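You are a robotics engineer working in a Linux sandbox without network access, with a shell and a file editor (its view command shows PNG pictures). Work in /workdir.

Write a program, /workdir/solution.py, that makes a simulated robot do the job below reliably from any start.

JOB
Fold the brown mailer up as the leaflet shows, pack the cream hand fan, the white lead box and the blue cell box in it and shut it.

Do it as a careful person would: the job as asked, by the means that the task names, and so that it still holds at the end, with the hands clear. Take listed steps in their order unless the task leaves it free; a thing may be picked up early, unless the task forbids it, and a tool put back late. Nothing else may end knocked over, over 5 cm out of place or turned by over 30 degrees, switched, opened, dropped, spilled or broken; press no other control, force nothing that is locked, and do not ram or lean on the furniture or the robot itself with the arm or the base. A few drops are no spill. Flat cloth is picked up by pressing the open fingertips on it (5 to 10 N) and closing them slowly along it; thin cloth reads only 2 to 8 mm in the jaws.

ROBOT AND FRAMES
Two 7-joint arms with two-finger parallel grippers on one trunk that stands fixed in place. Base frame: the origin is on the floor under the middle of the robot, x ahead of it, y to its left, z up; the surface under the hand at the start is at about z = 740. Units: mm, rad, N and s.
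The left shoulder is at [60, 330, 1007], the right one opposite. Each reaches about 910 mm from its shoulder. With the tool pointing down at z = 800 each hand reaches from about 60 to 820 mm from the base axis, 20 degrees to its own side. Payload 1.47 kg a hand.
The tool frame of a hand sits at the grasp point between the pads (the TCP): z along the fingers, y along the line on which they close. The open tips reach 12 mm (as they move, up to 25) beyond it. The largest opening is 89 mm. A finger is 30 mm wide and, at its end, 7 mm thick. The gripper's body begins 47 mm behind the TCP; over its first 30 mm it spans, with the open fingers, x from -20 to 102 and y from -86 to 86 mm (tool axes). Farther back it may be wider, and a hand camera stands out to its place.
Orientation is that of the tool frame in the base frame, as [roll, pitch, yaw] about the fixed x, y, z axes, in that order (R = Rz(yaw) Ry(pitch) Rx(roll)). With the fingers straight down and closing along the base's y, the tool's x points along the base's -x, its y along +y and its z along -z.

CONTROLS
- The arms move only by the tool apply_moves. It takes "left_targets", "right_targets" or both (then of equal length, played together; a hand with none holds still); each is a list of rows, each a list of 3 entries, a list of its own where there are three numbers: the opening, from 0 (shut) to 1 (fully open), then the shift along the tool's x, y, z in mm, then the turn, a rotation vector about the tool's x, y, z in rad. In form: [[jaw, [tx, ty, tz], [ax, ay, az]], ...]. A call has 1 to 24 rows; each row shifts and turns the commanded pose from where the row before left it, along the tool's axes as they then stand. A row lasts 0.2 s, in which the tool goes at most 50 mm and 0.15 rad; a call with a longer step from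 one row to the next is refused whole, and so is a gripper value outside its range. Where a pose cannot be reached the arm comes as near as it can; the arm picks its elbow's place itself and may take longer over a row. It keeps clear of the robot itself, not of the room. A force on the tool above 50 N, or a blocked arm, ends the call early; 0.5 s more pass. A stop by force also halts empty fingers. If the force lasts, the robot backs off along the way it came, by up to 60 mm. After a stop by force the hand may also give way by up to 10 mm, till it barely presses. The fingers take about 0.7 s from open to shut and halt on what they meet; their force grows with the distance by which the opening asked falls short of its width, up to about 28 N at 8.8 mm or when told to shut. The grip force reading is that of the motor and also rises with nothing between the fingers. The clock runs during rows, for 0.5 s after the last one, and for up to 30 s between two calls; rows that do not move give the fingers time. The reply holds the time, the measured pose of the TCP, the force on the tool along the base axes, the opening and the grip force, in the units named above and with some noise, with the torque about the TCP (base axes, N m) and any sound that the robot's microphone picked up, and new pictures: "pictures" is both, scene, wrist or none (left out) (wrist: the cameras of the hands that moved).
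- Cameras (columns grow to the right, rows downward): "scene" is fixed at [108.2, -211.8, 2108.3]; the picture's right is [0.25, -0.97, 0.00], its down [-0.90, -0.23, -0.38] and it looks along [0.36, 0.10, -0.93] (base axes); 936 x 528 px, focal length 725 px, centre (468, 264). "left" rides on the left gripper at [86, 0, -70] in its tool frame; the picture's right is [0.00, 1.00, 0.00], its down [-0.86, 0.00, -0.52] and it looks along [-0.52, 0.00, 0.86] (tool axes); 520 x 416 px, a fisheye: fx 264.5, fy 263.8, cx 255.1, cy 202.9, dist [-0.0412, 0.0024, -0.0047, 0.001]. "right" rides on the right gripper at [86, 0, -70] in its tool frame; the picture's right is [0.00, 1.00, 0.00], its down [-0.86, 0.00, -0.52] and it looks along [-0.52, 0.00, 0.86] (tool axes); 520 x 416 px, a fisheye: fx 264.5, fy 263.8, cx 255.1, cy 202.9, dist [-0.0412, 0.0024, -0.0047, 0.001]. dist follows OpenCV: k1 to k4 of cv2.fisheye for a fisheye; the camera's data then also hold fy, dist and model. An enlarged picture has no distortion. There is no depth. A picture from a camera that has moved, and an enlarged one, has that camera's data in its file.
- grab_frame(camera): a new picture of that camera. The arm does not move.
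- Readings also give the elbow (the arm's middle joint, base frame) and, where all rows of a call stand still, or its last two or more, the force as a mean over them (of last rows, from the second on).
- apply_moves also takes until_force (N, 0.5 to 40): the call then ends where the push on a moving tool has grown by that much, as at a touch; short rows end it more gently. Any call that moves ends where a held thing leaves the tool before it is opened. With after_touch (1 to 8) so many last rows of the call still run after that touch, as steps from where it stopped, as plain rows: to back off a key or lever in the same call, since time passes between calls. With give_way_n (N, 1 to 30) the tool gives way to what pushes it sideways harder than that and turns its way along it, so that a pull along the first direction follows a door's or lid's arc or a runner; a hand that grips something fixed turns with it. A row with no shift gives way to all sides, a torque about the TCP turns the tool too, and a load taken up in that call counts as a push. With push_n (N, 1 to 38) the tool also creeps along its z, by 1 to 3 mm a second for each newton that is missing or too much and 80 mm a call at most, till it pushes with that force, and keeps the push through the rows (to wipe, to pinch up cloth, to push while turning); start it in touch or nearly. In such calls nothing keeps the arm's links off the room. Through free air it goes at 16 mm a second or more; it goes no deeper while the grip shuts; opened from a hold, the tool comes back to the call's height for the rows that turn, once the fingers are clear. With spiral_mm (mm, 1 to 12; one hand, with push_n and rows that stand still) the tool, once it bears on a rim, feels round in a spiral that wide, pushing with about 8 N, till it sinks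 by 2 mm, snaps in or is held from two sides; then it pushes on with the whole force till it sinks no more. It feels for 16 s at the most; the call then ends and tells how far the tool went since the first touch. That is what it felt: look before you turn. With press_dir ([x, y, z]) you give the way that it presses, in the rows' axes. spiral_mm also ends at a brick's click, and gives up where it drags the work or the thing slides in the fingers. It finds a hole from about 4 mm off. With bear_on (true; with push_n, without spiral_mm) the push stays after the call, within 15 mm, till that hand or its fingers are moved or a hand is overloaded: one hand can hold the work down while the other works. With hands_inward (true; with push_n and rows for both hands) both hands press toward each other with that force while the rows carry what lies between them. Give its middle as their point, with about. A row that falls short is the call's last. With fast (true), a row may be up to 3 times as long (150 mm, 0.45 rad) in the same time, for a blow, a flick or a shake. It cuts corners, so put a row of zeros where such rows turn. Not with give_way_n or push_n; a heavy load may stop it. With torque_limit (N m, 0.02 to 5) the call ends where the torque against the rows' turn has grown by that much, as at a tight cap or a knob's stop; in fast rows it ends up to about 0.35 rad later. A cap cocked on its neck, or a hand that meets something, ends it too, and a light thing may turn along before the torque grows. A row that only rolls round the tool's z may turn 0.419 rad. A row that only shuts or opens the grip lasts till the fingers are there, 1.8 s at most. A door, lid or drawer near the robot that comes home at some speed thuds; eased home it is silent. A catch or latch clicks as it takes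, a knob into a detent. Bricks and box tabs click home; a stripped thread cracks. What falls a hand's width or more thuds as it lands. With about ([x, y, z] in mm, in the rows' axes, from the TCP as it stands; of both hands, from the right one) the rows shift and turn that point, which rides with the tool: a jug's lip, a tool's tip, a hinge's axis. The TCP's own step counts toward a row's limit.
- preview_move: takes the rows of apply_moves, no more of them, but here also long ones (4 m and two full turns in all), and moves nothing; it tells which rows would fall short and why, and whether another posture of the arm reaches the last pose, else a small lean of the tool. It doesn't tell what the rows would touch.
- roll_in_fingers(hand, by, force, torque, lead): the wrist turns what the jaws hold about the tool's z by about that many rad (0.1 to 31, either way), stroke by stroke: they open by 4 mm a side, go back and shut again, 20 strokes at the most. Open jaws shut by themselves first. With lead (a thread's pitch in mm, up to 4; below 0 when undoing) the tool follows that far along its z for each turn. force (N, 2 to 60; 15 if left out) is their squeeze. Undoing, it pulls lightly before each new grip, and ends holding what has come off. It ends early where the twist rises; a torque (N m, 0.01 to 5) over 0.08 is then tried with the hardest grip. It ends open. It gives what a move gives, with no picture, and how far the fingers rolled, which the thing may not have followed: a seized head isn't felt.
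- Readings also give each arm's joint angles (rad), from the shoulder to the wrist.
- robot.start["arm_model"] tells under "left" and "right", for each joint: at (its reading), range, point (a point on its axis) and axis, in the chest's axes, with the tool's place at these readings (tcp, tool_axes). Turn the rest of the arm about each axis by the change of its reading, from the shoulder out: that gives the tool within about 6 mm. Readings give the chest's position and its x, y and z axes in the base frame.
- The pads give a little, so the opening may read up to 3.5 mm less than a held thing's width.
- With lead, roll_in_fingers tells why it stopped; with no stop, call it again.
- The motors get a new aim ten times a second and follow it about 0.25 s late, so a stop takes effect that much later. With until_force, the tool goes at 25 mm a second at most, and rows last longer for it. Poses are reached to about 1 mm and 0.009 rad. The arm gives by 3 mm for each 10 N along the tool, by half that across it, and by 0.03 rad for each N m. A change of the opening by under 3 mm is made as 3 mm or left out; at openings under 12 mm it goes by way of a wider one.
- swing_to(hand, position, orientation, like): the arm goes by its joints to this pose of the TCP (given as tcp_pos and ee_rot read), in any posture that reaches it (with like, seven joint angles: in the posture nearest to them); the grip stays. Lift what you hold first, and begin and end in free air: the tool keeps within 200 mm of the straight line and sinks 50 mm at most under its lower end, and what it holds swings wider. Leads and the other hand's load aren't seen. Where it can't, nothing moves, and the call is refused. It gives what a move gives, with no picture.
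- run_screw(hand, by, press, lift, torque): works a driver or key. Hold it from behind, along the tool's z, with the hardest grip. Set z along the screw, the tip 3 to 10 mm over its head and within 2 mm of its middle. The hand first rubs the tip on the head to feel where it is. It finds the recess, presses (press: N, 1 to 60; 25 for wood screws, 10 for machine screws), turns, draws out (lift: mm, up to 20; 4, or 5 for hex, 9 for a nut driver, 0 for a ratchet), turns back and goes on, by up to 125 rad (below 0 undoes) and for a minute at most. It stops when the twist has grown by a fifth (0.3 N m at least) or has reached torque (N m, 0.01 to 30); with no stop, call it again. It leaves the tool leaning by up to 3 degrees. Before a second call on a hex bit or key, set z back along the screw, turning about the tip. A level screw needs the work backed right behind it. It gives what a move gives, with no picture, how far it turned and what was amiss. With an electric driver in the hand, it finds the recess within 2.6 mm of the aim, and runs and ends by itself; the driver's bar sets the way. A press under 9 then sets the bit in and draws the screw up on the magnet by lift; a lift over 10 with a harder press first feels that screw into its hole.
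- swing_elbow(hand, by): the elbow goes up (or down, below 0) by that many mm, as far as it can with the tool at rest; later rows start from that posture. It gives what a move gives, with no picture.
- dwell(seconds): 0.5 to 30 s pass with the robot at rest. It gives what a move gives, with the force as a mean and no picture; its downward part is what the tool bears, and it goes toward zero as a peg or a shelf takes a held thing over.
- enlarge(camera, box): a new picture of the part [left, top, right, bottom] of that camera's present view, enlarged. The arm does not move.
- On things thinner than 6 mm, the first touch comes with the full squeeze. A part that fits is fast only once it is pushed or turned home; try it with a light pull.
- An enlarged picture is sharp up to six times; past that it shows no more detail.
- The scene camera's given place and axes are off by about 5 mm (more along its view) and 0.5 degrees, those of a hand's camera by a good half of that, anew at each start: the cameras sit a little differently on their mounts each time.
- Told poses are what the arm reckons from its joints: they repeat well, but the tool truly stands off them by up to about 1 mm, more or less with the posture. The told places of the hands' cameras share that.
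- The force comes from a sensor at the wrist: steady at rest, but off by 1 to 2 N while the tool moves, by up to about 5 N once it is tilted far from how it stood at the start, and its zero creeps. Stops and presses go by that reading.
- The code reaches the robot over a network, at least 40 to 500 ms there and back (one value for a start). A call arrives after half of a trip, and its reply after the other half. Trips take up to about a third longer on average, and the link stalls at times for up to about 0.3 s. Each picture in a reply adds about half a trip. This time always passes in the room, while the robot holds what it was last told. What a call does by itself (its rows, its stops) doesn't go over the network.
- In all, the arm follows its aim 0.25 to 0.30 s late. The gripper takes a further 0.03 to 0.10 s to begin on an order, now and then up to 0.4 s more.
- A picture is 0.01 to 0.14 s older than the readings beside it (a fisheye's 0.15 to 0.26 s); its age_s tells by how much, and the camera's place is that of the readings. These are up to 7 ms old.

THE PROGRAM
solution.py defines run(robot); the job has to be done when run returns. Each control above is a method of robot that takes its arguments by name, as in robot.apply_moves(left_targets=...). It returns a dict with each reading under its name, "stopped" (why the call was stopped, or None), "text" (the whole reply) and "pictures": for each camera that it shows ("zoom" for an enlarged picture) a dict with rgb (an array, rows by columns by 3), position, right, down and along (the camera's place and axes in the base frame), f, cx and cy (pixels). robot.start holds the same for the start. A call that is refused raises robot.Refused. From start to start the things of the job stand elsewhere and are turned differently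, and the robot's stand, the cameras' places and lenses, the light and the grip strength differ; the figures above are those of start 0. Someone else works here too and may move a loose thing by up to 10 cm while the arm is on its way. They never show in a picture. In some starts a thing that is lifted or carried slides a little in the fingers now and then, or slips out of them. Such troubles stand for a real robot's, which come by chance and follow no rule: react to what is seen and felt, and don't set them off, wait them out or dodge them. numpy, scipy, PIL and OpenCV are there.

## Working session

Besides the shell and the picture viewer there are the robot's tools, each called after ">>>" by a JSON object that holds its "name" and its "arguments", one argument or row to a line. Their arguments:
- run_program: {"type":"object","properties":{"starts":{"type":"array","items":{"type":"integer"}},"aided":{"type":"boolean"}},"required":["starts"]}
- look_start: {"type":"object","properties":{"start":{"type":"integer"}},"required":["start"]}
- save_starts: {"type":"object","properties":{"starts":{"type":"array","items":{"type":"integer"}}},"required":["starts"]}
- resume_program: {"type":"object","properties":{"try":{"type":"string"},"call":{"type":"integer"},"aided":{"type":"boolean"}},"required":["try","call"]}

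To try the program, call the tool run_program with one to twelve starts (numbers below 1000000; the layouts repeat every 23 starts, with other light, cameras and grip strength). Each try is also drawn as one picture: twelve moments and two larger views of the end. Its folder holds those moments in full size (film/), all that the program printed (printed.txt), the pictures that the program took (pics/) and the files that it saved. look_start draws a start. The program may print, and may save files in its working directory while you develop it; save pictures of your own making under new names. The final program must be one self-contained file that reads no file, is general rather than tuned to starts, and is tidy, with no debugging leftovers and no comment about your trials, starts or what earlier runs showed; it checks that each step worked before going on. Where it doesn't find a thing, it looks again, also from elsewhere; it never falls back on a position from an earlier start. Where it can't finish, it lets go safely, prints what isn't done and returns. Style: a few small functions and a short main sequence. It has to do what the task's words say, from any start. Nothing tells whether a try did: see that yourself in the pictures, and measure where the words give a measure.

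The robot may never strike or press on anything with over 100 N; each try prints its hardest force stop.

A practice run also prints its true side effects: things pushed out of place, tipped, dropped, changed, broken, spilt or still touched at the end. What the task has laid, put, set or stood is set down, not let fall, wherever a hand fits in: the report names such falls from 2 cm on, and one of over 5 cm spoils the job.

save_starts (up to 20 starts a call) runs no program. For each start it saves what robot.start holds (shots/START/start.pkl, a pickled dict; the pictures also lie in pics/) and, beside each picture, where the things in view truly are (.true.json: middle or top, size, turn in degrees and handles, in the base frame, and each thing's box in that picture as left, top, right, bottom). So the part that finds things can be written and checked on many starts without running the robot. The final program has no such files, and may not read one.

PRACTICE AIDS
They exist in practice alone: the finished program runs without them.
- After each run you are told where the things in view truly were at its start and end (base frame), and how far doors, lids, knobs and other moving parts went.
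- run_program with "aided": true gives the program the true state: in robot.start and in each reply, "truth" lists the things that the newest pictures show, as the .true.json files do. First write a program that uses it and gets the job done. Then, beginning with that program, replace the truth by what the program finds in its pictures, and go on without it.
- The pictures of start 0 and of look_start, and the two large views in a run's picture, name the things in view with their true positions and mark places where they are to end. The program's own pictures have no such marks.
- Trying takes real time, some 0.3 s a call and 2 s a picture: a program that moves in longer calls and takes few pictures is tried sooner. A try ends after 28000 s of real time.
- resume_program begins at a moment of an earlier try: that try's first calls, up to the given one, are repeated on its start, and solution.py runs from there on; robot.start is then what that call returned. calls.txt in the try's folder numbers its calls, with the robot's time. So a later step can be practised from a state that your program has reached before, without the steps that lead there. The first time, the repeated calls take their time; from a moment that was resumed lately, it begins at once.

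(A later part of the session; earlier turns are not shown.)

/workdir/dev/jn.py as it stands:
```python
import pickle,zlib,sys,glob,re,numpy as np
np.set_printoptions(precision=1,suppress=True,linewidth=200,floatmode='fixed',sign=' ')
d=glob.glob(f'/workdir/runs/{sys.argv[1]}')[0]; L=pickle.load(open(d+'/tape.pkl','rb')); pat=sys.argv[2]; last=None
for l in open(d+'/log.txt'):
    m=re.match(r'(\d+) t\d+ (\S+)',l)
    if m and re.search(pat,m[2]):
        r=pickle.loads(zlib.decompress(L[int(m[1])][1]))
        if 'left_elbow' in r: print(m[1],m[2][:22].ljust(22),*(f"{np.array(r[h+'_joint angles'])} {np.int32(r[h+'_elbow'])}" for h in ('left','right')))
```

>>> {"name": "run_program", "arguments": {
  "starts": [24,25,27,29,30,31,38],
  "aided": true
}}

```text
start 24: the program ran to its end; ended at 639 s after 291 calls; force stops 0; side effects: none; picture: runs/071_start24/film.png
truly, at the start (base frame, mm): brown mailer middle [350.0, 66.0, 741.0], turned -97.0 degrees; cream hand fan middle [414.0, 423.0, 761.0], turned -58.0 degrees; brown mailer inside top [354.0, 66.0, 743.0], turned -97.0 degrees; white lead box middle [612.0, -282.0, 750.0], turned -119.0 degrees; blue cell box middle [356.0, -295.0, 751.0], turned -147.0 degrees; brown mailer right lid wing middle [553.0, -93.0, 741.0], turned to 0.0 degrees (shut 90.0, open 0.0); brown mailer right back ear middle [440.0, -96.0, 741.0], turned to 0.0 degrees (shut 90.0, open 0.0); brown mailer right inner wall middle [322.0, -159.0, 741.0], turned to 0.0 degrees (shut 90.0, open 0.0); brown mailer right wall top middle [326.0, -122.0, 741.0], turned to 0.0 degrees (shut 90.0, open 0.0); brown mailer right outer wall middle [331.0, -85.0, 741.0], turned to 0.0 degrees (shut 90.0, open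 0.0); brown mailer lid middle [567.0, 39.0, 741.0], turned to -0.0 degrees (shut 90.0, open 0.0); brown mailer left back ear middle [476.0, 201.0, 741.0], turned to 0.0 degrees (shut 90.0, open 0.0); brown mailer left outer wall middle [368.0, 217.0, 741.0], turned to 0.0 degrees (shut 90.0, open 0.0); brown mailer back wall middle [459.0, 52.0, 741.0], turned to -0.0 degrees (shut 90.0, open 0.0); brown mailer tuck flap middle [672.0, 26.0, 741.0], turned to -0.0 degrees (shut 90.0, open 0.0); brown mailer left wall top middle [373.0, 254.0, 741.0], turned to 0.0 degrees (shut 90.0, open 0.0)
truly, at the end (base frame, mm): brown mailer middle [453.0, -2.0, 741.0], turned -89.0 degrees; cream hand fan middle [456.0, 9.0, 764.0], turned 35.0 degrees; white lead box middle [401.0, -51.0, 753.0], turned -89.0 degrees; blue cell box middle [447.0, -54.0, 754.0], turned 108.0 degrees; brown mailer right wall top middle [455.0, -117.0, 810.0], turned to 85.8 degrees (shut 90.0, open 0.0); brown mailer left wall top middle [452.0, 114.0, 810.0], turned to 87.8 degrees (shut 90.0, open 0.0); brown mailer right outer wall middle [455.0, -120.0, 776.0], turned to 89.6 degrees (shut 90.0, open 0.0); brown mailer left outer wall middle [452.0, 117.0, 776.0], turned to 89.6 degrees (shut 90.0, open 0.0); brown mailer right lid wing middle [453.0, -107.0, 782.0], turned to 94.3 degrees (shut 90.0, open 0.0); brown mailer left lid wing middle [451.0, 100.0, 782.0], turned to 101.2 degrees (shut 90.0, open 0.0); brown mailer right inner wall middle [455.0, -113.0, 776.0], turned to 93.6 degrees (shut 90.0, open 0.0); brown mailer left inner wall middle [452.0, 110.0, 776.0], turned to 91.6 degrees (shut 90.0, open 0.0); brown mailer lid middle [454.0, -2.0, 808.0], turned to 90.5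 degrees (shut 90.0, open 0.0); brown mailer front wall middle [376.0, -2.0, 775.0], turned to 89.3 degrees (shut 90.0, open 0.0); brown mailer tuck flap middle [380.0, -2.0, 775.0], turned to 89.1 degrees (shut 90.0, open 0.0); brown mailer back wall middle [529.0, -1.0, 776.0], turned to 90.9 degrees (shut 90.0, open 0.0)
truly, parts that move: brown mailer right lid wing turns from 90 (shut) to 0 (open) degrees: 0 at the start, 0 to 172 on the way, 94.3 at the end; brown mailer right back ear turns from 90 (shut) to 0 (open) degrees: 0 at the start, -76 to 157.9 on the way, 89.7 at the end; brown mailer right inner wall turns from 90 (shut) to 0 (open) degrees: 0 at the start, 0 to 108.7 on the way, 93.6 at the end; brown mailer right wall top turns from 90 (shut) to 0 (open) degrees: 0 at the start, 0 to 98.5 on the way, 85.8 at the end; brown mailer right outer wall turns from 90 (shut) to 0 (open) degrees: 0 at the start, -0.1 to 90 on the way, 89.6 at the end; brown mailer lid turns from 90 (shut) to 0 (open) degrees: -0 at the start, -2.4 to 90.6 on the way, 90.5 at the end; brown mailer left back ear turns from 90 (shut) to 0 (open) degrees: 0 at the start, -76 to 157.3 on the way, 89.7 at the end; brown mailer left outer wall turns from 90 (shut) to 0 (open) degrees: 0 at the start, -0.1 to 90 on the way, 89.6 at the end
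['== lead the tuck flap in'] 794s real

start 25: the program ran to its end; ended at 570 s after 262 calls; force stops 0; side effects: none; picture: runs/071_start25/film.png
truly, at the start (base frame, mm): brown mailer middle [479.0, -7.0, 741.0], turned -65.0 degrees; cream hand fan middle [599.0, 348.0, 761.0], turned -94.0 degrees; brown mailer inside top [483.0, -6.0, 743.0], turned -65.0 degrees; white lead box middle [365.0, -250.0, 750.0], turned -66.0 degrees; blue cell box middle [475.0, -414.0, 751.0], turned -85.0 degrees; brown mailer left lid wing middle [623.0, 207.0, 741.0], turned to 0.0 degrees (shut 90.0, open 0.0); brown mailer left back ear middle [514.0, 175.0, 741.0], turned to 0.0 degrees (shut 90.0, open 0.0); brown mailer lid middle [678.0, 86.0, 741.0], turned to -0.0 degrees (shut 90.0, open 0.0); brown mailer back wall middle [579.0, 40.0, 741.0], turned to -0.0 degrees (shut 90.0, open 0.0); brown mailer tuck flap middle [773.0, 131.0, 741.0], turned to -0.0 degrees (shut 90.0, open 0.0); brown mailer left outer wall middle [414.0, 131.0, 741.0], turned to 0.0 degrees (shut 90.0, open 0.0); brown mailer left wall top middle [398.0, 164.0, 741.0], turned to 0.0 degrees (shut 90.0, open 0.0); brown mailer left inner wall middle [383.0, 198.0, 741.0], turned to 0.0 degrees (shut 90.0, open 0.0); brown mailer right lid wing middle [736.0, -33.0, 741.0], turned to 0.0 degrees (shut 90.0, open 0.0); brown mailer right back ear middle [642.0, -97.0, 741.0], turned to 0.0 degrees (shut 90.0, open 0.0); brown mailer right front ear middle [444.0, -190.0, 741.0], turned to -0.0 degrees (shut 90.0, open 0.0)
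truly, at the end (base frame, mm): brown mailer middle [454.0, 4.0, 741.0], turned -88.0 degrees; cream hand fan middle [457.0, 15.0, 764.0], turned 33.0 degrees; white lead box middle [401.0, -42.0, 753.0], turned -88.0 degrees; brown mailer right wall top middle [458.0, -111.0, 810.0], turned to 85.5 degrees (shut 90.0, open 0.0); brown mailer left wall top middle [449.0, 119.0, 810.0], turned to 86.9 degrees (shut 90.0, open 0.0); brown mailer right lid wing middle [457.0, -101.0, 782.0], turned to 93.6 degrees (shut 90.0, open 0.0); brown mailer right outer wall middle [459.0, -114.0, 776.0], turned to 89.6 degrees (shut 90.0, open 0.0); brown mailer left outer wall middle [449.0, 122.0, 776.0], turned to 89.6 degrees (shut 90.0, open 0.0); brown mailer left lid wing middle [448.0, 107.0, 782.0], turned to 99.4 degrees (shut 90.0, open 0.0); brown mailer right inner wall middle [458.0, -107.0, 776.0], turned to 93.8 degrees (shut 90.0, open 0.0); brown mailer left inner wall middle [449.0, 115.0, 776.0], turned to 92.5 degrees (shut 90.0, open 0.0); brown mailer right back ear middle [499.0, -109.0, 774.0], turned to 89.7 degrees (shut 90.0, open 0.0); brown mailer lid middle [454.0, 4.0, 808.0], turned to 90.3 degrees (shut 90.0, open 0.0); brown mailer tuck flap middle [380.0, 1.0, 775.0], turned to 89.3 degrees (shut 90.0, open 0.0); brown mailer front wall middle [377.0, 1.0, 775.0], turned to 89.2 degrees (shut 90.0, open 0.0); brown mailer back wall middle [529.0, 7.0, 776.0], turned to 91.0 degrees (shut 90.0, open 0.0)
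truly, parts that move: brown mailer left lid wing turns from 90 (shut) to 0 (open) degrees: 0 at the start, -0.2 to 172 on the way, 99.4 at the end; brown mailer left back ear turns from 90 (shut) to 0 (open) degrees: 0 at the start, -72.2 to 157 on the way, 89.7 at the end; brown mailer lid turns from 90 (shut) to 0 (open) degrees: -0 at the start, -2.2 to 90.4 on the way, 90.3 at the end; brown mailer back wall turns from 90 (shut) to 0 (open) degrees: -0 at the start, -0 to 160.4 on the way, 91 at the end; brown mailer tuck flap turns from 90 (shut) to 0 (open) degrees: -0 at the start, -0 to 113.4 on the way, 89.3 at the end; brown mailer left outer wall turns from 90 (shut) to 0 (open) degrees: 0 at the start, -0.1 to 90.1 on the way, 89.6 at the end; brown mailer left wall top turns from 90 (shut) to 0 (open) degrees: 0 at the start, 0 to 99 on the way, 86.9 at the end; brown mailer left inner wall turns from 90 (shut) to 0 (open) degrees: 0 at the start, 0 to 107.1 on the way, 92.5 at the end
['== lead the tuck flap in'] 724s real

start 27: the program ran to its end; ended at 639 s after 298 calls; force stops 0; side effects: none; picture: runs/071_start27/film.png
truly, at the start (base frame, mm): brown mailer middle [452.0, 93.0, 741.0], turned -78.0 degrees; cream hand fan middle [442.0, 408.0, 761.0], turned -61.0 degrees; brown mailer inside top [456.0, 94.0, 743.0], turned -78.0 degrees; white lead box middle [655.0, -174.0, 750.0], turned -120.0 degrees; blue cell box middle [484.0, -258.0, 751.0], turned -162.0 degrees; brown mailer left outer wall middle [420.0, 242.0, 741.0], turned to 0.0 degrees (shut 90.0, open 0.0); brown mailer left wall top middle [413.0, 279.0, 741.0], turned to 0.0 degrees (shut 90.0, open 0.0); brown mailer left back ear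 middle [528.0, 262.0, 741.0], turned to 0.0 degrees (shut 90.0, open 0.0); brown mailer left inner wall middle [405.0, 315.0, 741.0], turned to 0.0 degrees (shut 90.0, open 0.0); brown mailer left front ear middle [314.0, 217.0, 741.0], turned to -0.0 degrees (shut 90.0, open 0.0); brown mailer back wall middle [560.0, 116.0, 741.0], turned to -0.0 degrees (shut 90.0, open 0.0); brown mailer left lid wing middle [642.0, 269.0, 741.0], turned to 0.0 degrees (shut 90.0, open 0.0); brown mailer right inner wall middle [499.0, -129.0, 741.0], turned to 0.0 degrees (shut 90.0, open 0.0); brown mailer right wall top middle [491.0, -93.0, 741.0], turned to 0.0 degrees (shut 90.0, open 0.0); brown mailer right front ear middle [376.0, -76.0, 741.0], turned to -0.0 degrees (shut 90.0, open 0.0); brown mailer right outer wall middle [484.0, -56.0, 741.0], turned to 0.0 degrees (shut 90.0, open 0.0)
truly, at the end (base frame, mm): brown mailer middle [454.0, 8.0, 741.0], turned -88.0 degrees; brown mailer inside top [458.0, 9.0, 743.0], turned -88.0 degrees; brown mailer right wall top middle [459.0, -107.0, 810.0], turned to 86.3 degrees (shut 90.0, open 0.0); brown mailer left wall top middle [449.0, 124.0, 810.0], turned to 86.2 degrees (shut 90.0, open 0.0); brown mailer right lid wing middle [457.0, -97.0, 782.0], turned to 92.6 degrees (shut 90.0, open 0.0); brown mailer right outer wall middle [459.0, -110.0, 776.0], turned to 89.6 degrees (shut 90.0, open 0.0); brown mailer left lid wing middle [448.0, 113.0, 782.0], turned to 95.6 degrees (shut 90.0, open 0.0); brown mailer left outer wall middle [449.0, 127.0, 776.0], turned to 89.6 degrees (shut 90.0, open 0.0); brown mailer right inner wall middle [458.0, -103.0, 776.0], turned to 93.1 degrees (shut 90.0, open 0.0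); brown mailer left inner wall middle [449.0, 120.0, 776.0], turned to 93.2 degrees (shut 90.0, open 0.0); brown mailer lid middle [454.0, 8.0, 808.0], turned to 90.0 degrees (shut 90.0, open 0.0); brown mailer tuck flap middle [380.0, 5.0, 776.0], turned to 89.6 degrees (shut 90.0, open 0.0); brown mailer front wall middle [377.0, 5.0, 775.0], turned to 89.3 degrees (shut 90.0, open 0.0); brown mailer back wall middle [530.0, 12.0, 776.0], turned to 90.9 degrees (shut 90.0, open 0.0)
truly, parts that move: brown mailer left outer wall turns from 90 (shut) to 0 (open) degrees: 0 at the start, -0.1 to 90.1 on the way, 89.6 at the end; brown mailer left wall top turns from 90 (shut) to 0 (open) degrees: 0 at the start, 0 to 98.9 on the way, 86.2 at the end; brown mailer left back ear turns from 90 (shut) to 0 (open) degrees: 0 at the start, -73.9 to 157.9 on the way, 89.7 at the end; brown mailer left inner wall turns from 90 (shut) to 0 (open) degrees: 0 at the start, 0 to 107.5 on the way, 93.2 at the end; brown mailer left front ear turns from 90 (shut) to 0 (open) degrees: -0 at the start, -17.6 to 158.1 on the way, 89.6 at the end; brown mailer back wall turns from 90 (shut) to 0 (open) degrees: -0 at the start, -0 to 160.9 on the way, 90.9 at the end; brown mailer left lid wing turns from 90 (shut) to 0 (open) degrees: 0 at the start, 0 to 172 on the way, 95.6 at the end; brown mailer right inner wall turns from 90 (shut) to 0 (open) degrees: 0 at the start, 0 to 108 on the way, 93.1 at the end
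['== lead the tuck flap in'] 766s real

start 29: the program ran to its end; ended at 644 s after 267 calls; force stops 0; side effects: none; picture: runs/071_start29/film.png
truly, at the start (base frame, mm): brown mailer middle [530.0, -21.0, 741.0], turned -84.0 degrees; cream hand fan middle [668.0, 297.0, 761.0], turned -102.0 degrees; brown mailer inside top [534.0, -20.0, 743.0], turned -84.0 degrees; white lead box middle [662.0, -371.0, 750.0], turned 111.0 degrees; blue cell box middle [692.0, -220.0, 751.0], turned -122.0 degrees; brown mailer left wall top middle [511.0, 168.0, 741.0], turned to 0.0 degrees (shut 90.0, open 0.0); brown mailer left outer wall middle [515.0, 131.0, 741.0], turned to 0.0 degrees (shut 90.0, open 0.0); brown mailer left inner wall middle [508.0, 205.0, 741.0], turned to 0.0 degrees (shut 90.0, open 0.0); brown mailer left front ear middle [407.0, 118.0, 741.0], turned to -0.0 degrees (shut 90.0, open 0.0); brown mailer left back ear middle [624.0, 139.0, 741.0], turned to 0.0 degrees (shut 90.0, open 0.0); brown mailer front wall middle [420.0, -32.0, 741.0], turned to 0.0 degrees (shut 90.0, open 0.0); brown mailer back wall middle [640.0, -10.0, 741.0], turned to -0.0 degrees (shut 90.0, open 0.0); brown mailer left lid wing middle [738.0, 133.0, 741.0], turned to 0.0 degrees (shut 90.0, open 0.0); brown mailer lid middle [749.0, 1.0, 741.0], turned to -0.0 degrees (shut 90.0, open 0.0); brown mailer right outer wall middle [545.0, -172.0, 741.0], turned to 0.0 degrees (shut 90.0, open 0.0); brown mailer right front ear middle [436.0, -181.0, 741.0], turned to -0.0 degrees (shut 90.0, open 0.0)
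truly, at the end (base frame, mm): brown mailer middle [496.0, 4.0, 741.0], turned -88.0 degrees; cream hand fan middle [499.0, 18.0, 764.0], turned 34.0 degrees; brown mailer inside top [500.0, 5.0, 743.0], turned -88.0 degrees; white lead box middle [448.0, -45.0, 753.0], turned 92.0 degrees; blue cell box middle [492.0, -48.0, 754.0], turned 109.0 degrees; brown mailer right wall top middle [501.0, -111.0, 810.0], turned to 86.3 degrees (shut 90.0, open 0.0); brown mailer left wall top middle [492.0, 120.0, 810.0], turned to 87.2 degrees (shut 90.0, open 0.0); brown mailer right lid wing middle [499.0, -101.0, 782.0], turned to 94.4 degrees (shut 90.0, open 0.0); brown mailer right outer wall middle [501.0, -114.0, 776.0], turned to 89.6 degrees (shut 90.0, open 0.0); brown mailer left outer wall middle [491.0, 123.0, 776.0], turned to 89.6 degrees (shut 90.0, open 0.0); brown mailer left lid wing middle [490.0, 108.0, 782.0], turned to 97.3 degrees (shut 90.0, open 0.0); brown mailer right inner wall middle [501.0, -107.0, 776.0], turned to 93.0 degrees (shut 90.0, open 0.0); brown mailer left inner wall middle [492.0, 116.0, 776.0], turned to 92.2 degrees (shut 90.0, open 0.0); brown mailer lid middle [496.0, 4.0, 808.0], turned to 90.0 degrees (shut 90.0, open 0.0); brown mailer tuck flap middle [422.0, 1.0, 776.0], turned to 89.7 degrees (shut 90.0, open 0.0); brown mailer front wall middle [419.0, 1.0, 775.0], turned to 89.1 degrees (shut 90.0, open 0.0)
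truly, parts that move: brown mailer left wall top turns from 90 (shut) to 0 (open) degrees: 0 at the start, 0 to 99 on the way, 87.2 at the end; brown mailer left outer wall turns from 90 (shut) to 0 (open) degrees: 0 at the start, -0.1 to 90.1 on the way, 89.6 at the end; brown mailer left inner wall turns from 90 (shut) to 0 (open) degrees: 0 at the start, 0 to 105.1 on the way, 92.2 at the end; brown mailer left front ear turns from 90 (shut) to 0 (open) degrees: -0 at the start, -19.6 to 159.5 on the way, 89.6 at the end; brown mailer left back ear turns from 90 (shut) to 0 (open) degrees: 0 at the start, -72.8 to 157.3 on the way, 89.7 at the end; brown mailer front wall turns from 90 (shut) to 0 (open) degrees: 0 at the start, 0 to 144.1 on the way, 89.1 at the end; brown mailer back wall turns from 90 (shut) to 0 (open) degrees: -0 at the start, -0 to 160.6 on the way, 91.1 at the end; brown mailer left lid wing turns from 90 (shut) to 0 (open) degrees: 0 at the start, -0.4 to 172 on the way, 97.3 at the end
['== lead the tuck flap in'] 747s real

start 30: the program ran to its end; ended at 533 s after 223 calls; force stops 0; side effects: none; picture: runs/071_start30/film.png
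truly, at the start (base frame, mm): brown mailer middle [495.0, 70.0, 741.0], turned -87.0 degrees; cream hand fan middle [539.0, 416.0, 761.0], turned -115.0 degrees; brown mailer inside top [499.0, 70.0, 743.0], turned -87.0 degrees; white lead box middle [433.0, -248.0, 750.0], turned 146.0 degrees; blue cell box middle [538.0, -222.0, 751.0], turned -4.0 degrees; brown mailer left front ear middle [377.0, 213.0, 741.0], turned to -0.0 degrees (shut 90.0, open 0.0); brown mailer left outer wall middle [486.0, 222.0, 741.0], turned to 0.0 degrees (shut 90.0, open 0.0); brown mailer left wall top middle [484.0, 260.0, 741.0], turned to 0.0 degrees (shut 90.0, open 0.0); brown mailer left inner wall middle [482.0, 296.0, 741.0], turned to 0.0 degrees (shut 90.0, open 0.0); brown mailer front wall middle [385.0, 64.0, 741.0], turned to 0.0 degrees (shut 90.0, open 0.0); brown mailer right inner wall middle [508.0, -156.0, 741.0], turned to 0.0 degrees (shut 90.0, open 0.0); brown mailer right front ear middle [395.0, -86.0, 741.0], turned to -0.0 degrees (shut 90.0, open 0.0); brown mailer right wall top middle [506.0, -119.0, 741.0], turned to 0.0 degrees (shut 90.0, open 0.0); brown mailer right outer wall middle [504.0, -82.0, 741.0], turned to 0.0 degrees (shut 90.0, open 0.0); brown mailer left back ear middle [595.0, 226.0, 741.0], turned to 0.0 degrees (shut 90.0, open 0.0); brown mailer back wall middle [606.0, 77.0, 741.0], turned to -0.0 degrees (shut 90.0, open 0.0)
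truly, at the end (base frame, mm): brown mailer middle [457.0, -10.0, 741.0], turned -90.0 degrees; cream hand fan middle [539.0, 416.0, 761.0], turned -115.0 degrees; brown mailer inside top [461.0, -10.0, 743.0], turned -90.0 degrees; white lead box middle [433.0, -419.0, 750.0], turned 146.0 degrees; blue cell box middle [608.0, -320.0, 751.0], turned -4.0 degrees; brown mailer right lid wing middle [525.0, -127.0, 889.0], turned to 67.3 degrees (shut 90.0, open 0.0); brown mailer left lid wing middle [549.0, 122.0, 886.0], turned to 1.3 degrees (shut 90.0, open 0.0); brown mailer tuck flap middle [561.0, -10.0, 988.0], turned to 0.1 degrees (shut 90.0, open 0.0); brown mailer right front ear middle [395.0, -125.0, 787.0], turned to 89.3 degrees (shut 90.0, open 0.0); brown mailer left front ear middle [364.0, 140.0, 769.0], turned to -2.9 degrees (shut 90.0, open 0.0); brown mailer left inner wall middle [459.0, 217.0, 742.0], turned to 0.6 degrees (shut 90.0, open 0.0); brown mailer right inner wall middle [456.0, -237.0, 743.0], turned to 0.9 degrees (shut 90.0, open 0.0); brown mailer left wall top middle [459.0, 180.0, 742.0], turned to 0.5 degrees (shut 90.0, open 0.0); brown mailer right wall top middle [456.0, -200.0, 742.0], turned to 0.9 degrees (shut 90.0, open 0.0); brown mailer lid middle [549.0, -10.0, 884.0], turned to -1.0 degrees (shut 90.0, open 0.0); brown mailer right back ear middle [502.0, -126.0, 777.0], turned to 88.0 degrees (shut 90.0, open 0.0)
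truly, parts that move: brown mailer left front ear turns from 90 (shut) to 0 (open) degrees: -0 at the start, -17.8 to 0.1 on the way, -2.9 at the end; brown mailer left outer wall turns from 90 (shut) to 0 (open) degrees: 0 at the start, -0.1 to 3.4 on the way, 0 at the end; brown mailer left wall top turns from 90 (shut) to 0 (open) degrees: 0 at the start, 0 to 3.3 on the way, 0.5 at the end; brown mailer left inner wall turns from 90 (shut) to 0 (open) degrees: 0 at the start, 0 to 2.8 on the way, 0.6 at the end; brown mailer front wall turns from 90 (shut) to 0 (open) degrees: 0 at the start, 0 to 143.4 on the way, 60.9 at the end; brown mailer right inner wall turns from 90 (shut) to 0 (open) degrees: 0 at the start, -0.1 to 5.4 on the way, 0.9 at the end; brown mailer right front ear turns from 90 (shut) to 0 (open) degrees: -0 at the start, -17.8 to 160.9 on the way, 89.3 at the end; brown mailer right wall top turns from 90 (shut) to 0 (open) degrees: 0 at the start, -0.1 to 6.1 on the way, 0.9 at the end
Not done: could not turn the right ears in
['== turn the right ears in'] 666s real

start 31: the program ran to its end; ended at 579 s after 267 calls; force stops 0; side effects: none; picture: runs/071_start31/film.png
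truly, at the start (base frame, mm): brown mailer middle [519.0, -93.0, 741.0], turned -119.0 degrees; cream hand fan middle [526.0, 274.0, 761.0], turned -70.0 degrees; brown mailer inside top [523.0, -95.0, 743.0], turned -119.0 degrees; white lead box middle [515.0, -429.0, 750.0], turned -136.0 degrees; blue cell box middle [635.0, -452.0, 751.0], turned -173.0 degrees; brown mailer front wall middle [423.0, -39.0, 741.0], turned to 0.0 degrees (shut 90.0, open 0.0); brown mailer left front ear middle [497.0, 91.0, 741.0], turned to -0.0 degrees (shut 90.0, open 0.0); brown mailer left outer wall middle [594.0, 40.0, 741.0], turned to 0.0 degrees (shut 90.0, open 0.0); brown mailer right inner wall middle [409.0, -291.0, 741.0], turned to 0.0 degrees (shut 90.0, open 0.0); brown mailer right wall top middle [427.0, -259.0, 741.0], turned to 0.0 degrees (shut 90.0, open 0.0); brown mailer left wall top middle [612.0, 73.0, 741.0], turned to 0.0 degrees (shut 90.0, open 0.0); brown mailer right back ear middle [542.0, -277.0, 741.0], turned to 0.0 degrees (shut 90.0, open 0.0); brown mailer right outer wall middle [445.0, -226.0, 741.0], turned to 0.0 degrees (shut 90.0, open 0.0); brown mailer left inner wall middle [630.0, 105.0, 741.0], turned to 0.0 degrees (shut 90.0, open 0.0); brown mailer right front ear middle [351.0, -170.0, 741.0], turned to -0.0 degrees (shut 90.0, open 0.0); brown mailer right lid wing middle [648.0, -317.0, 741.0], turned to 0.0 degrees (shut 90.0, open 0.0)
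truly, at the end (base frame, mm): brown mailer middle [449.0, 5.0, 741.0], turned -89.0 degrees; cream hand fan middle [452.0, 16.0, 764.0], turned 35.0 degrees; brown mailer inside top [453.0, 5.0, 743.0], turned -89.0 degrees; brown mailer right wall top middle [451.0, -111.0, 810.0], turned to 86.7 degrees (shut 90.0, open 0.0); brown mailer left wall top middle [448.0, 120.0, 810.0], turned to 86.2 degrees (shut 90.0, open 0.0); brown mailer right lid wing middle [449.0, -101.0, 782.0], turned to 93.7 degrees (shut 90.0, open 0.0); brown mailer right outer wall middle [451.0, -114.0, 776.0], turned to 89.6 degrees (shut 90.0, open 0.0); brown mailer left outer wall middle [448.0, 123.0, 776.0], turned to 89.6 degrees (shut 90.0, open 0.0); brown mailer left lid wing middle [447.0, 107.0, 782.0], turned to 100.1 degrees (shut 90.0, open 0.0); brown mailer right inner wall middle [451.0, -107.0, 776.0], turned to 92.6 degrees (shut 90.0, open 0.0); brown mailer left inner wall middle [448.0, 116.0, 776.0], turned to 93.2 degrees (shut 90.0, open 0.0); brown mailer lid middle [450.0, 5.0, 808.0], turned to 90.2 degrees (shut 90.0, open 0.0); brown mailer tuck flap middle [376.0, 4.0, 776.0], turned to 89.4 degrees (shut 90.0, open 0.0); brown mailer front wall middle [373.0, 4.0, 775.0], turned to 89.2 degrees (shut 90.0, open 0.0); brown mailer back wall middle [525.0, 5.0, 776.0], turned to 91.0 degrees (shut 90.0, open 0.0)
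truly, parts that move: brown mailer front wall turns from 90 (shut) to 0 (open) degrees: 0 at the start, 0 to 143.3 on the way, 89.2 at the end; brown mailer left front ear turns from 90 (shut) to 0 (open) degrees: -0 at the start, -17.6 to 158.5 on the way, 89.6 at the end; brown mailer left outer wall turns from 90 (shut) to 0 (open) degrees: 0 at the start, -0.1 to 90.1 on the way, 89.6 at the end; brown mailer right inner wall turns from 90 (shut) to 0 (open) degrees: 0 at the start, 0 to 107.8 on the way, 92.6 at the end; brown mailer right wall top turns from 90 (shut) to 0 (open) degrees: 0 at the start, 0 to 98.7 on the way, 86.7 at the end; brown mailer left wall top turns from 90 (shut) to 0 (open) degrees: 0 at the start, 0 to 98.9 on the way, 86.2 at the end; brown mailer right back ear turns from 90 (shut) to 0 (open) degrees: 0 at the start, -75.8 to 161.4 on the way, 89.7 at the end; brown mailer right outer wall turns from 90 (shut) to 0 (open) degrees: 0 at the start, -0.2 to 90.1 on the way, 89.6 at the end
['== lead the tuck flap in'] 709s real

start 38: the program ran to its end; ended at 575 s after 263 calls; force stops 0; side effects: none; picture: runs/071_start38/film.png
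truly, at the start (base frame, mm): brown mailer middle [504.0, 82.0, 741.0], turned -60.0 degrees; cream hand fan middle [625.0, 415.0, 761.0], turned -80.0 degrees; brown mailer inside top [507.0, 84.0, 743.0], turned -60.0 degrees; white lead box middle [623.0, -355.0, 750.0], turned 81.0 degrees; blue cell box middle [631.0, -221.0, 751.0], turned 114.0 degrees; brown mailer left back ear middle [522.0, 267.0, 741.0], turned to 0.0 degrees (shut 90.0, open 0.0); brown mailer left wall top middle [407.0, 246.0, 741.0], turned to 0.0 degrees (shut 90.0, open 0.0); brown mailer left outer wall middle [426.0, 214.0, 741.0], turned to 0.0 degrees (shut 90.0, open 0.0); brown mailer left inner wall middle [389.0, 278.0, 741.0], turned to 0.0 degrees (shut 90.0, open 0.0); brown mailer right front ear middle [486.0, -102.0, 741.0], turned to -0.0 degrees (shut 90.0, open 0.0); brown mailer left lid wing middle [627.0, 309.0, 741.0], turned to 0.0 degrees (shut 90.0, open 0.0); brown mailer left front ear middle [334.0, 156.0, 741.0], turned to -0.0 degrees (shut 90.0, open 0.0); brown mailer back wall middle [599.0, 138.0, 741.0], turned to -0.0 degrees (shut 90.0, open 0.0); brown mailer right wall top middle [600.0, -81.0, 741.0], turned to 0.0 degrees (shut 90.0, open 0.0); brown mailer right outer wall middle [581.0, -49.0, 741.0], turned to 0.0 degrees (shut 90.0, open 0.0); brown mailer front wall middle [409.0, 26.0, 741.0], turned to 0.0 degrees (shut 90.0, open 0.0)
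truly, at the end (base frame, mm): brown mailer middle [458.0, 7.0, 741.0], turned -87.0 degrees; brown mailer inside top [462.0, 7.0, 743.0], turned -87.0 degrees; white lead box middle [410.0, -44.0, 753.0], turned 91.0 degrees; brown mailer left wall top middle [453.0, 122.0, 810.0], turned to 86.5 degrees (shut 90.0, open 0.0); brown mailer right wall top middle [464.0, -108.0, 810.0], turned to 85.8 degrees (shut 90.0, open 0.0); brown mailer left lid wing middle [452.0, 111.0, 783.0], turned to 95.4 degrees (shut 90.0, open 0.0); brown mailer right lid wing middle [461.0, -99.0, 782.0], turned to 93.6 degrees (shut 90.0, open 0.0); brown mailer left outer wall middle [453.0, 125.0, 776.0], turned to 89.6 degrees (shut 90.0, open 0.0); brown mailer right outer wall middle [464.0, -112.0, 776.0], turned to 89.6 degrees (shut 90.0, open 0.0); brown mailer left inner wall middle [454.0, 118.0, 776.0], turned to 92.9 degrees (shut 90.0, open 0.0); brown mailer right inner wall middle [463.0, -105.0, 776.0], turned to 93.6 degrees (shut 90.0, open 0.0); brown mailer left back ear middle [494.0, 124.0, 774.0], turned to 89.7 degrees (shut 90.0, open 0.0); brown mailer lid middle [459.0, 7.0, 808.0], turned to 89.9 degrees (shut 90.0, open 0.0); brown mailer tuck flap middle [385.0, 3.0, 776.0], turned to 89.8 degrees (shut 90.0, open 0.0); brown mailer front wall middle [382.0, 3.0, 775.0], turned to 89.1 degrees (shut 90.0, open 0.0); brown mailer back wall middle [534.0, 10.0, 776.0], turned to 91.1 degrees (shut 90.0, open 0.0)
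truly, parts that move: brown mailer left back ear turns from 90 (shut) to 0 (open) degrees: 0 at the start, -72 to 157.4 on the way, 89.7 at the end; brown mailer left wall top turns from 90 (shut) to 0 (open) degrees: 0 at the start, 0 to 98.9 on the way, 86.5 at the end; brown mailer left outer wall turns from 90 (shut) to 0 (open) degrees: 0 at the start, -0.1 to 90.2 on the way, 89.6 at the end; brown mailer left inner wall turns from 90 (shut) to 0 (open) degrees: 0 at the start, 0 to 108.6 on the way, 92.9 at the end; brown mailer right front ear turns from 90 (shut) to 0 (open) degrees: -0 at the start, -15.7 to 158.6 on the way, 89.6 at the end; brown mailer left lid wing turns from 90 (shut) to 0 (open) degrees: 0 at the start, -0.1 to 172 on the way, 95.4 at the end; brown mailer left front ear turns from 90 (shut) to 0 (open) degrees: -0 at the start, -15.7 to 158 on the way, 89.6 at the end; brown mailer back wall turns from 90 (shut) to 0 (open) degrees: -0 at the start, -0 to 160.3 on the way, 91.1 at the end
['== lead the tuck flap in'] 714s real
```

```bash
cd /workdir/dev; ./cut 071_start30 "raise the back wall" zzzz 75 200 | grep -v "fold_back_wall\|raise_lid"; grep -h snap ../runs/071*/log.txt | grep "row=8[5-9]" | grep -v "rwt=[89]" | cut -c1-120
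```

```text
== raise the back wall
79 t161 pinch_front_wall:737 l[-61 -91 108] F[0 0 0] g70
80 t163 pinch_front_wall:738 l[-61 -76  48] F[0 0 0] g70
81 t164 pinch_front_wall:739 l[-60 -77  43] F[-1  0  2] g3
82 t166 slide:748 l[-59 -76  43] F[ 0 -1  3] g3 r[244 -45 310] F[0 1 0] g89
LOOK [450.4  -1.  -90.4] moved [-0.2  0.4 -0.3] miss 0.006 seen 0.85 f=89 b=2 l=-2 | true d=[-1.   0.6  0.4] t0 fw=90 lfe=-4 rfe=-4
LOOK [456.9   8.6 -86.7] moved [-9.6  6.5  3.8] miss 0.045 seen 0.97 l=1 f=73 b=19 lbe=1 rbe=-2 | true d=[ 1.7  1.  -0.3] t0 fw=73 lfe=-3 rfe=-4
LOOK [458.2   8.6 -86.7] moved [-9.6  7.8  3.7] miss 0.036 seen 0.98 l=-15 f=72 b=29 lbe=-5 rbe=-5 | true d=[ 1.6 -0.3 -0.3] t0 fw=73 lfe=-3 rfe=-4
== raise the back wall
110 t233 pinch_front_wall:737 r[ 61 -90 108] F[0 0 0] g70
111 t235 pinch_front_wall:738 r[ 62 -77  47] F[0 0 0] g70
112 t236 pinch_front_wall:739 r[ 60 -76  42] F[1 0 0] g3
113 t238 slide:748 l[-244  -45  310] F[0 0 0] g89 r[ 60 -76  42] F[0 0 0] g3
LOOK [448.4   0.7 -90.4] moved [-1.9 -1.6 -0.2] miss 0.016 seen 0.82 f=90 b=34 l=-20 | true d=[3.7 1.6 0.4] t0 bw=19 fw=90 lfe=-3 rfe=-4
LOOK [449.7  -9.5 -92.9] moved [10.2  1.3 -2.6] miss 0.034 seen 0.99 l=-10 f=55 b=105 lbe=-39 rbe=-42 | true d=[-0.4 -0.7 -0.1] t0 lfe=-3 rbe=-37 rfe=-5 rlw=40
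== turn the right ears in
141 t305 fold_ears:818 l[-64 -11  44] F[0 0 0] g0 r[193 163  76] F[ 0  0 -1] g0
142 t308 fold_ears:820 l[-64  13   8] F[0 0 0] g0
143 t309 fold_ears:820 l[-63  15   2] F[-3 -5 19] g0
144 t311 fold_ears:820 l[-63  15   3] F[ 0 -1 16] g0
145 t312 fold_ears:821 r[114 163  76] F[ 1  0 -1] g0
146 t313 fold_ears:823 r[114 133  85] F[0 0 0] g0
147 t314 fold_ears:824 r[113 132  37] F[1 0 0] g0
148 t319 fold_ears:825 r[69 57 40] F[ 4 -2  0] g0
149 t321 fold_ears:826 r[205  40 112] F[ 0  0 -1] g0
150 t323 fold_ears:823 r[ 141 -130   81] F[0 0 0] g0
151 t324 fold_ears:824 r[ 141 -129   10] F[ 0  0 -1] g0
152 t329 fold_ears:825 r[ 70 -62  39] F[0 1 0] g0
153 t331 fold_ears:826 r[205 -53 112] F[ 1  0 -1] g0
154 t332 fold_ears:827 l[-106  -37   93] F[0 0 0] g0
LOOK [452.9  -6.7 -93.1] moved [-3.   3.1 -0.2] miss 0.067 seen 0.99 l=-29 f=62 b=106 rfe=84 rbe=83 | true d=[ 2.4 -0.8  1.1] t0 lfe=-3 rbe=81 rfe=83 rlw=61
   snap d=[-1.9  1.1  0.9] t0 bw=84 fw=90 lbe=82 lfe=81 rbe=89 rfe=90 riw=4 rlw=9 row=86 rwt=5
   snap d=[-0.7  0.4  0.3] t0 bw=83 fw=90 lbe=82 lfe=81 rbe=89 rfe=90 riw=4 rlw=10 row=86 rwt=5
   snap d=[-0.  2.  0.] t0 bw=84 fw=90 lbe=82 lfe=81 rbe=89 rfe=90 riw=4 rlw=9 row=87 rwt=5
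   snap d=[ 0.4  0.  -0.4] t0 bw=84 fw=90 lbe=83 lfe=82 rbe=89 rfe=90 riw=4 rlw=10 row=87 rwt=5
   snap d=[0.7 0.7 0.3] t0 bw=85 fw=90 lbe=82 lfe=81 rbe=89 rfe=90 riw=4 rlw=8 row=87 rwt=5
```

```bash
cd /workdir/dev; cat ../runs/071_start30/printed.txt | cut -c1-200; sed -n '/^82 /,/^141 /p' ../runs/071_start30/log.txt | grep -v -E "view_from|LOOK" | sed 's/; the commanded.*//' | cut -c1-210; python3 jn.py 071_start30 'raise_lid|slide|fold_back' | head -22 | cut -c1-160
```

```text
Not done: could not turn the right ears in
['== turn the right ears in'] 666s real
82 t166 slide:748 l[-59 -76  43] F[ 0 -1  3] g3 r[244 -45 310] F[0 1 0] g89
83 t169 raise_lid:778 l[-88 -77 111] F[0 0 0] g3 r[240 127 199] F[0 1 0] g0
84 t171 raise_lid:779 r[190 216  75] F[0 0 0] g0
85 t173 raise_lid:780 r[130 216  69] F[0 1 0] g0
86 t174 raise_lid:781 l[-58 -75  43] F[-2  0  5] g3
87 t176 raise_lid:782 l[-60 -76  47] F[0 1 0] g60
88 t177 raise_lid:784 l[-60 -78 126] F[0 0 0] g60
89 t179 raise_lid:785 l[-24  -5  57] F[0 0 0] g0
90 t180 raise_lid:786 l[-23  -2  16] F[0 3 8] g0
91 t182 raise_lid:786 l[-24  -1  10] F[ 0  3 10] g0
92 t183 raise_lid:786 l[-24  -1   8] F[-2 -1 14] g0
93 t186 raise_lid:787 r[ 88  77 156] F[0 0 0] g0
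94 t188 raise_lid:788 r[130 212  76] F[0 1 0] g0
95 t190 raise_lid:789 l[-24  -3 111] F[0 1 0] g0
96 t192 fold_back_wall:796 l[-166   -9   30] F[0 1 0] g0
97 t193 fold_back_wall:797 l[-166   -9   14] F[0 0 0] g0
98 t195 fold_back_wall:797 l[-166  -10    9] F[-1 -6 19] g0
99 t196 fold_back_wall:797 l[-166  -10    9] F[-1 -5 21] g0
100 t201 fold_back_wall:800 r[-39  76  55] F[0 0 0] g0
101 t206 fold_back_wall:801 r[-40  24  15] F[0 0 0] g0
102 t214 fold_back_wall:802 l[-166   -9    9] F[-1 -4 20] g0 r[-40  24  15] F[0 0 0] g0
103 t218 fold_back_wall:803 r[229 117 103] F[0 0 0] g0
104 t219 fold_back_wall:804 l[-197  -11  111] F[0 0 0] g0
== raise the back wall
110 t233 pinch_front_wall:737 r[ 61 -90 108] F[0 0 0] g70
111 t235 pinch_front_wall:738 r[ 62 -77  47] F[0 0 0] g70
112 t236 pinch_front_wall:739 r[ 60 -76  42] F[1 0 0] g3
113 t238 slide:748 l[-244  -45  310] F[0 0 0] g89 r[ 60 -76  42] F[0 0 0] g3
114 t242 raise_lid:778 l[-240  127  200] F[0 0 0] g0 r[ 90 -74 109] F[0 0 0] g3
115 t243 raise_lid:779 l[-189  217   76] F[0 0 0] g0
116 t245 raise_lid:780 l[-129  216   70] F[0 0 0] g0
117 t247 raise_lid:781 r[ 62 -75  42] F[ 0  0 -1] g3
118 t248 raise_lid:782 r[ 63 -75  46] F[ 0  0 -1] g60
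119 t249 raise_lid:784 r[ 63 -74 125] F[0 0 0] g60
120 t250 raise_lid:785 r[25 -5 57] F[ 0  0 -1] g0
121 t252 raise_lid:786 r[25 -5 10] F[ 0  0 -1] g0
122 t253 raise_lid:786 r[25 -4  7] F[ 3 -4 14] g0
123 t255 raise_lid:786 r[25 -4  7] F[ 1 -1 14] g0
124 t258 raise_lid:787 l[-87  78 156] F[0 2 0] g0
125 t260 raise_lid:788 l[-129  211   77] F[-1  0  0] g0
126 t261 raise_lid:789 r[ 27  -6 109] F[ 0  0 -1] g0
127 t264 fold_back_wall:796 r[165 -10  29] F[ 0  0 -1] g0
128 t265 fold_back_wall:797 r[165 -10  14] F[0 0 0] g0
129 t267 fold_back_wall:797 r[165 -10   9] F[ 2 -7 20] g0
130 t268 fold_back_wall:797 r[165 -10   9] F[ 1 -4 20] g0
131 t273 fold_back_wall:800 l[42 75 58] F[1 3 1] g0
132 t278 fold_back_wall:801 l[39 38 38] F[-7  8 28] g0
133 t286 fold_back_wall:802 l[39 31 24] F[-3  6 11] g0 r[165 -10   9] F[ 1 -4 19] g0
134 t289 fold_back_wall:803 l[-229  117  103] F[0 0 0] g0
135 t291 fold_back_wall:804 r[196 -12 110] F[0 0 0] g0
== turn the right ears in
141 t305 fold_ears:818 l[-64 -11  44] F[0 0 0] g0 r[193 163  76] F[ 0  0 -1] g0
82 slide:748              [-0.5  0.1  1.2  2.6  0.5  0.4  1.7] [  122   311  1297] [-0.1 -0.9  0.2  2.6  0.5  0.9 -0.1] [-130 -292 1233]
83 raise_lid:778          [-0.6 -0.3  0.9  2.6  1.3  0.9  1.0] [   28   261  1294] [-0.1  0.3 -0.2  2.0  1.2  1.5 -0.8] [ 203 -355 1267]
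84 raise_lid:779          [-0.6 -0.3  0.9  2.6  1.3  0.9  1.0] [   28   261  1294] [-0.1  0.8 -0.1  1.6  1.4  1.4 -0.9] [ 304 -351 1175]
85 raise_lid:780          [-0.6 -0.3  0.9  2.6  1.3  0.9  1.0] [   28   261  1294] [ 0.0  0.8 -0.1  1.7  1.4  1.3 -0.9] [ 304 -330 1178]
86 raise_lid:781          [-0.6  0.1  1.3  2.6  0.5  0.3  1.8] [  125   316  1296] [ 0.0  0.8 -0.1  1.7  1.4  1.3 -0.9] [ 304 -331 1177]
87 raise_lid:782          [-0.6  0.1  1.3  2.6  0.5  0.3  1.7] [  123   313  1297] [ 0.0  0.8 -0.1  1.7  1.4  1.3 -0.9] [ 304 -330 1178]
88 raise_lid:784          [-0.5 -0.4  1.1  2.5  0.9  0.8  1.5] [    5   247  1287] [ 0.0  0.8 -0.1  1.7  1.4  1.3 -0.9] [ 304 -331 1178]
89 raise_lid:785          [-1.5 -0.3  2.2  2.4  1.2  0.3  1.2] [   91   214  1279] [ 0.0  0.8 -0.1  1.7  1.4  1.3 -0.9] [ 303 -329 1177]
90 raise_lid:786          [-1.6 -0.4  2.3  2.4  1.5  0.4  0.9] [  100   172  1255] [ 0.0  0.8 -0.1  1.7  1.4  1.3 -0.9] [ 304 -331 1176]
91 raise_lid:786          [-1.6 -0.5  2.3  2.3  1.6  0.4  0.9] [  101   168  1253] [ 0.0  0.8 -0.1  1.7  1.4  1.3 -0.9] [ 304 -329 1178]
92 raise_lid:786          [-1.6 -0.5  2.3  2.3  1.6  0.4  0.9] [  102   165  1250] [ 0.0  0.8 -0.1  1.7  1.4  1.3 -0.9] [ 304 -329 1178]
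93 raise_lid:787          [-1.6 -0.5  2.3  2.3  1.6  0.4  0.9] [  102   163  1250] [ 0.2  0.5 -0.1  1.8  0.9  1.4 -0.5] [ 236 -302 1244]
94 raise_lid:788          [-1.6 -0.5  2.3  2.3  1.6  0.4  0.9] [  102   163  1250] [ 0.0  0.8 -0.1  1.7  1.4  1.3 -0.9] [ 299 -330 1184]
95 raise_lid:789          [-1.0 -0.1  1.7  2.5  0.6  0.3  1.6] [   90   279  1298] [ 0.0  0.8 -0.1  1.7  1.4  1.3 -0.9] [ 299 -330 1184]
96 fold_back_wall:796     [-0.6  0.2  0.8  2.5  0.9  0.6  0.0] [  167   364  1282] [ 0.0  0.8 -0.1  1.7  1.4  1.3 -0.9] [ 299 -330 1184]
97 fold_back_wall:797     [-0.7  0.3  0.8  2.5  0.9  0.5  0.0] [  183   377  1273] [ 0.0  0.8 -0.1  1.7  1.4  1.3 -0.9] [ 299 -330 1184]
98 fold_back_wall:797     [-0.7  0.3  0.8  2.5  0.9  0.5 -0.0] [  188   380  1271] [ 0.0  0.8 -0.1  1.7  1.4  1.3 -0.9] [ 299 -330 1184]
99 fold_back_wall:797     [-0.7  0.3  0.8  2.5  0.9  0.5 -0.0] [  188   380  1271] [ 0.0  0.8 -0.1  1.7  1.4  1.3 -0.9] [ 299 -330 1184]
100 fold_back_wall:800     [-0.7  0.3  0.8  2.5  0.9  0.5 -0.0] [  188   380  1271] [ 0.6  0.7 -0.2  1.5  0.6  1.2  0.1] [ 252 -207 1196]
101 fold_back_wall:801     [-0.7  0.3  0.8  2.5  0.9  0.5 -0.0] [  188   380  1271] [ 0.8  0.5 -0.1  2.1  0.8  0.5 -0.0] [ 191 -211 1247]
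102 fold_back_wall:802     [-0.7  0.3  0.8  2.5  0.9  0.5 -0.0] [  188   381  1271] [ 0.8  0.5 -0.1  2.1  0.8  0.5 -0.0] [ 191 -211 1247]
103 fold_back_wall:803     [-0.7  0.3  0.8  2.5  0.9  0.5 -0.0] [  188   381  1271] [ 0.2  0.5 -0.3  1.7  0.6  1.3 -0.4] [ 239 -305 1243]
```

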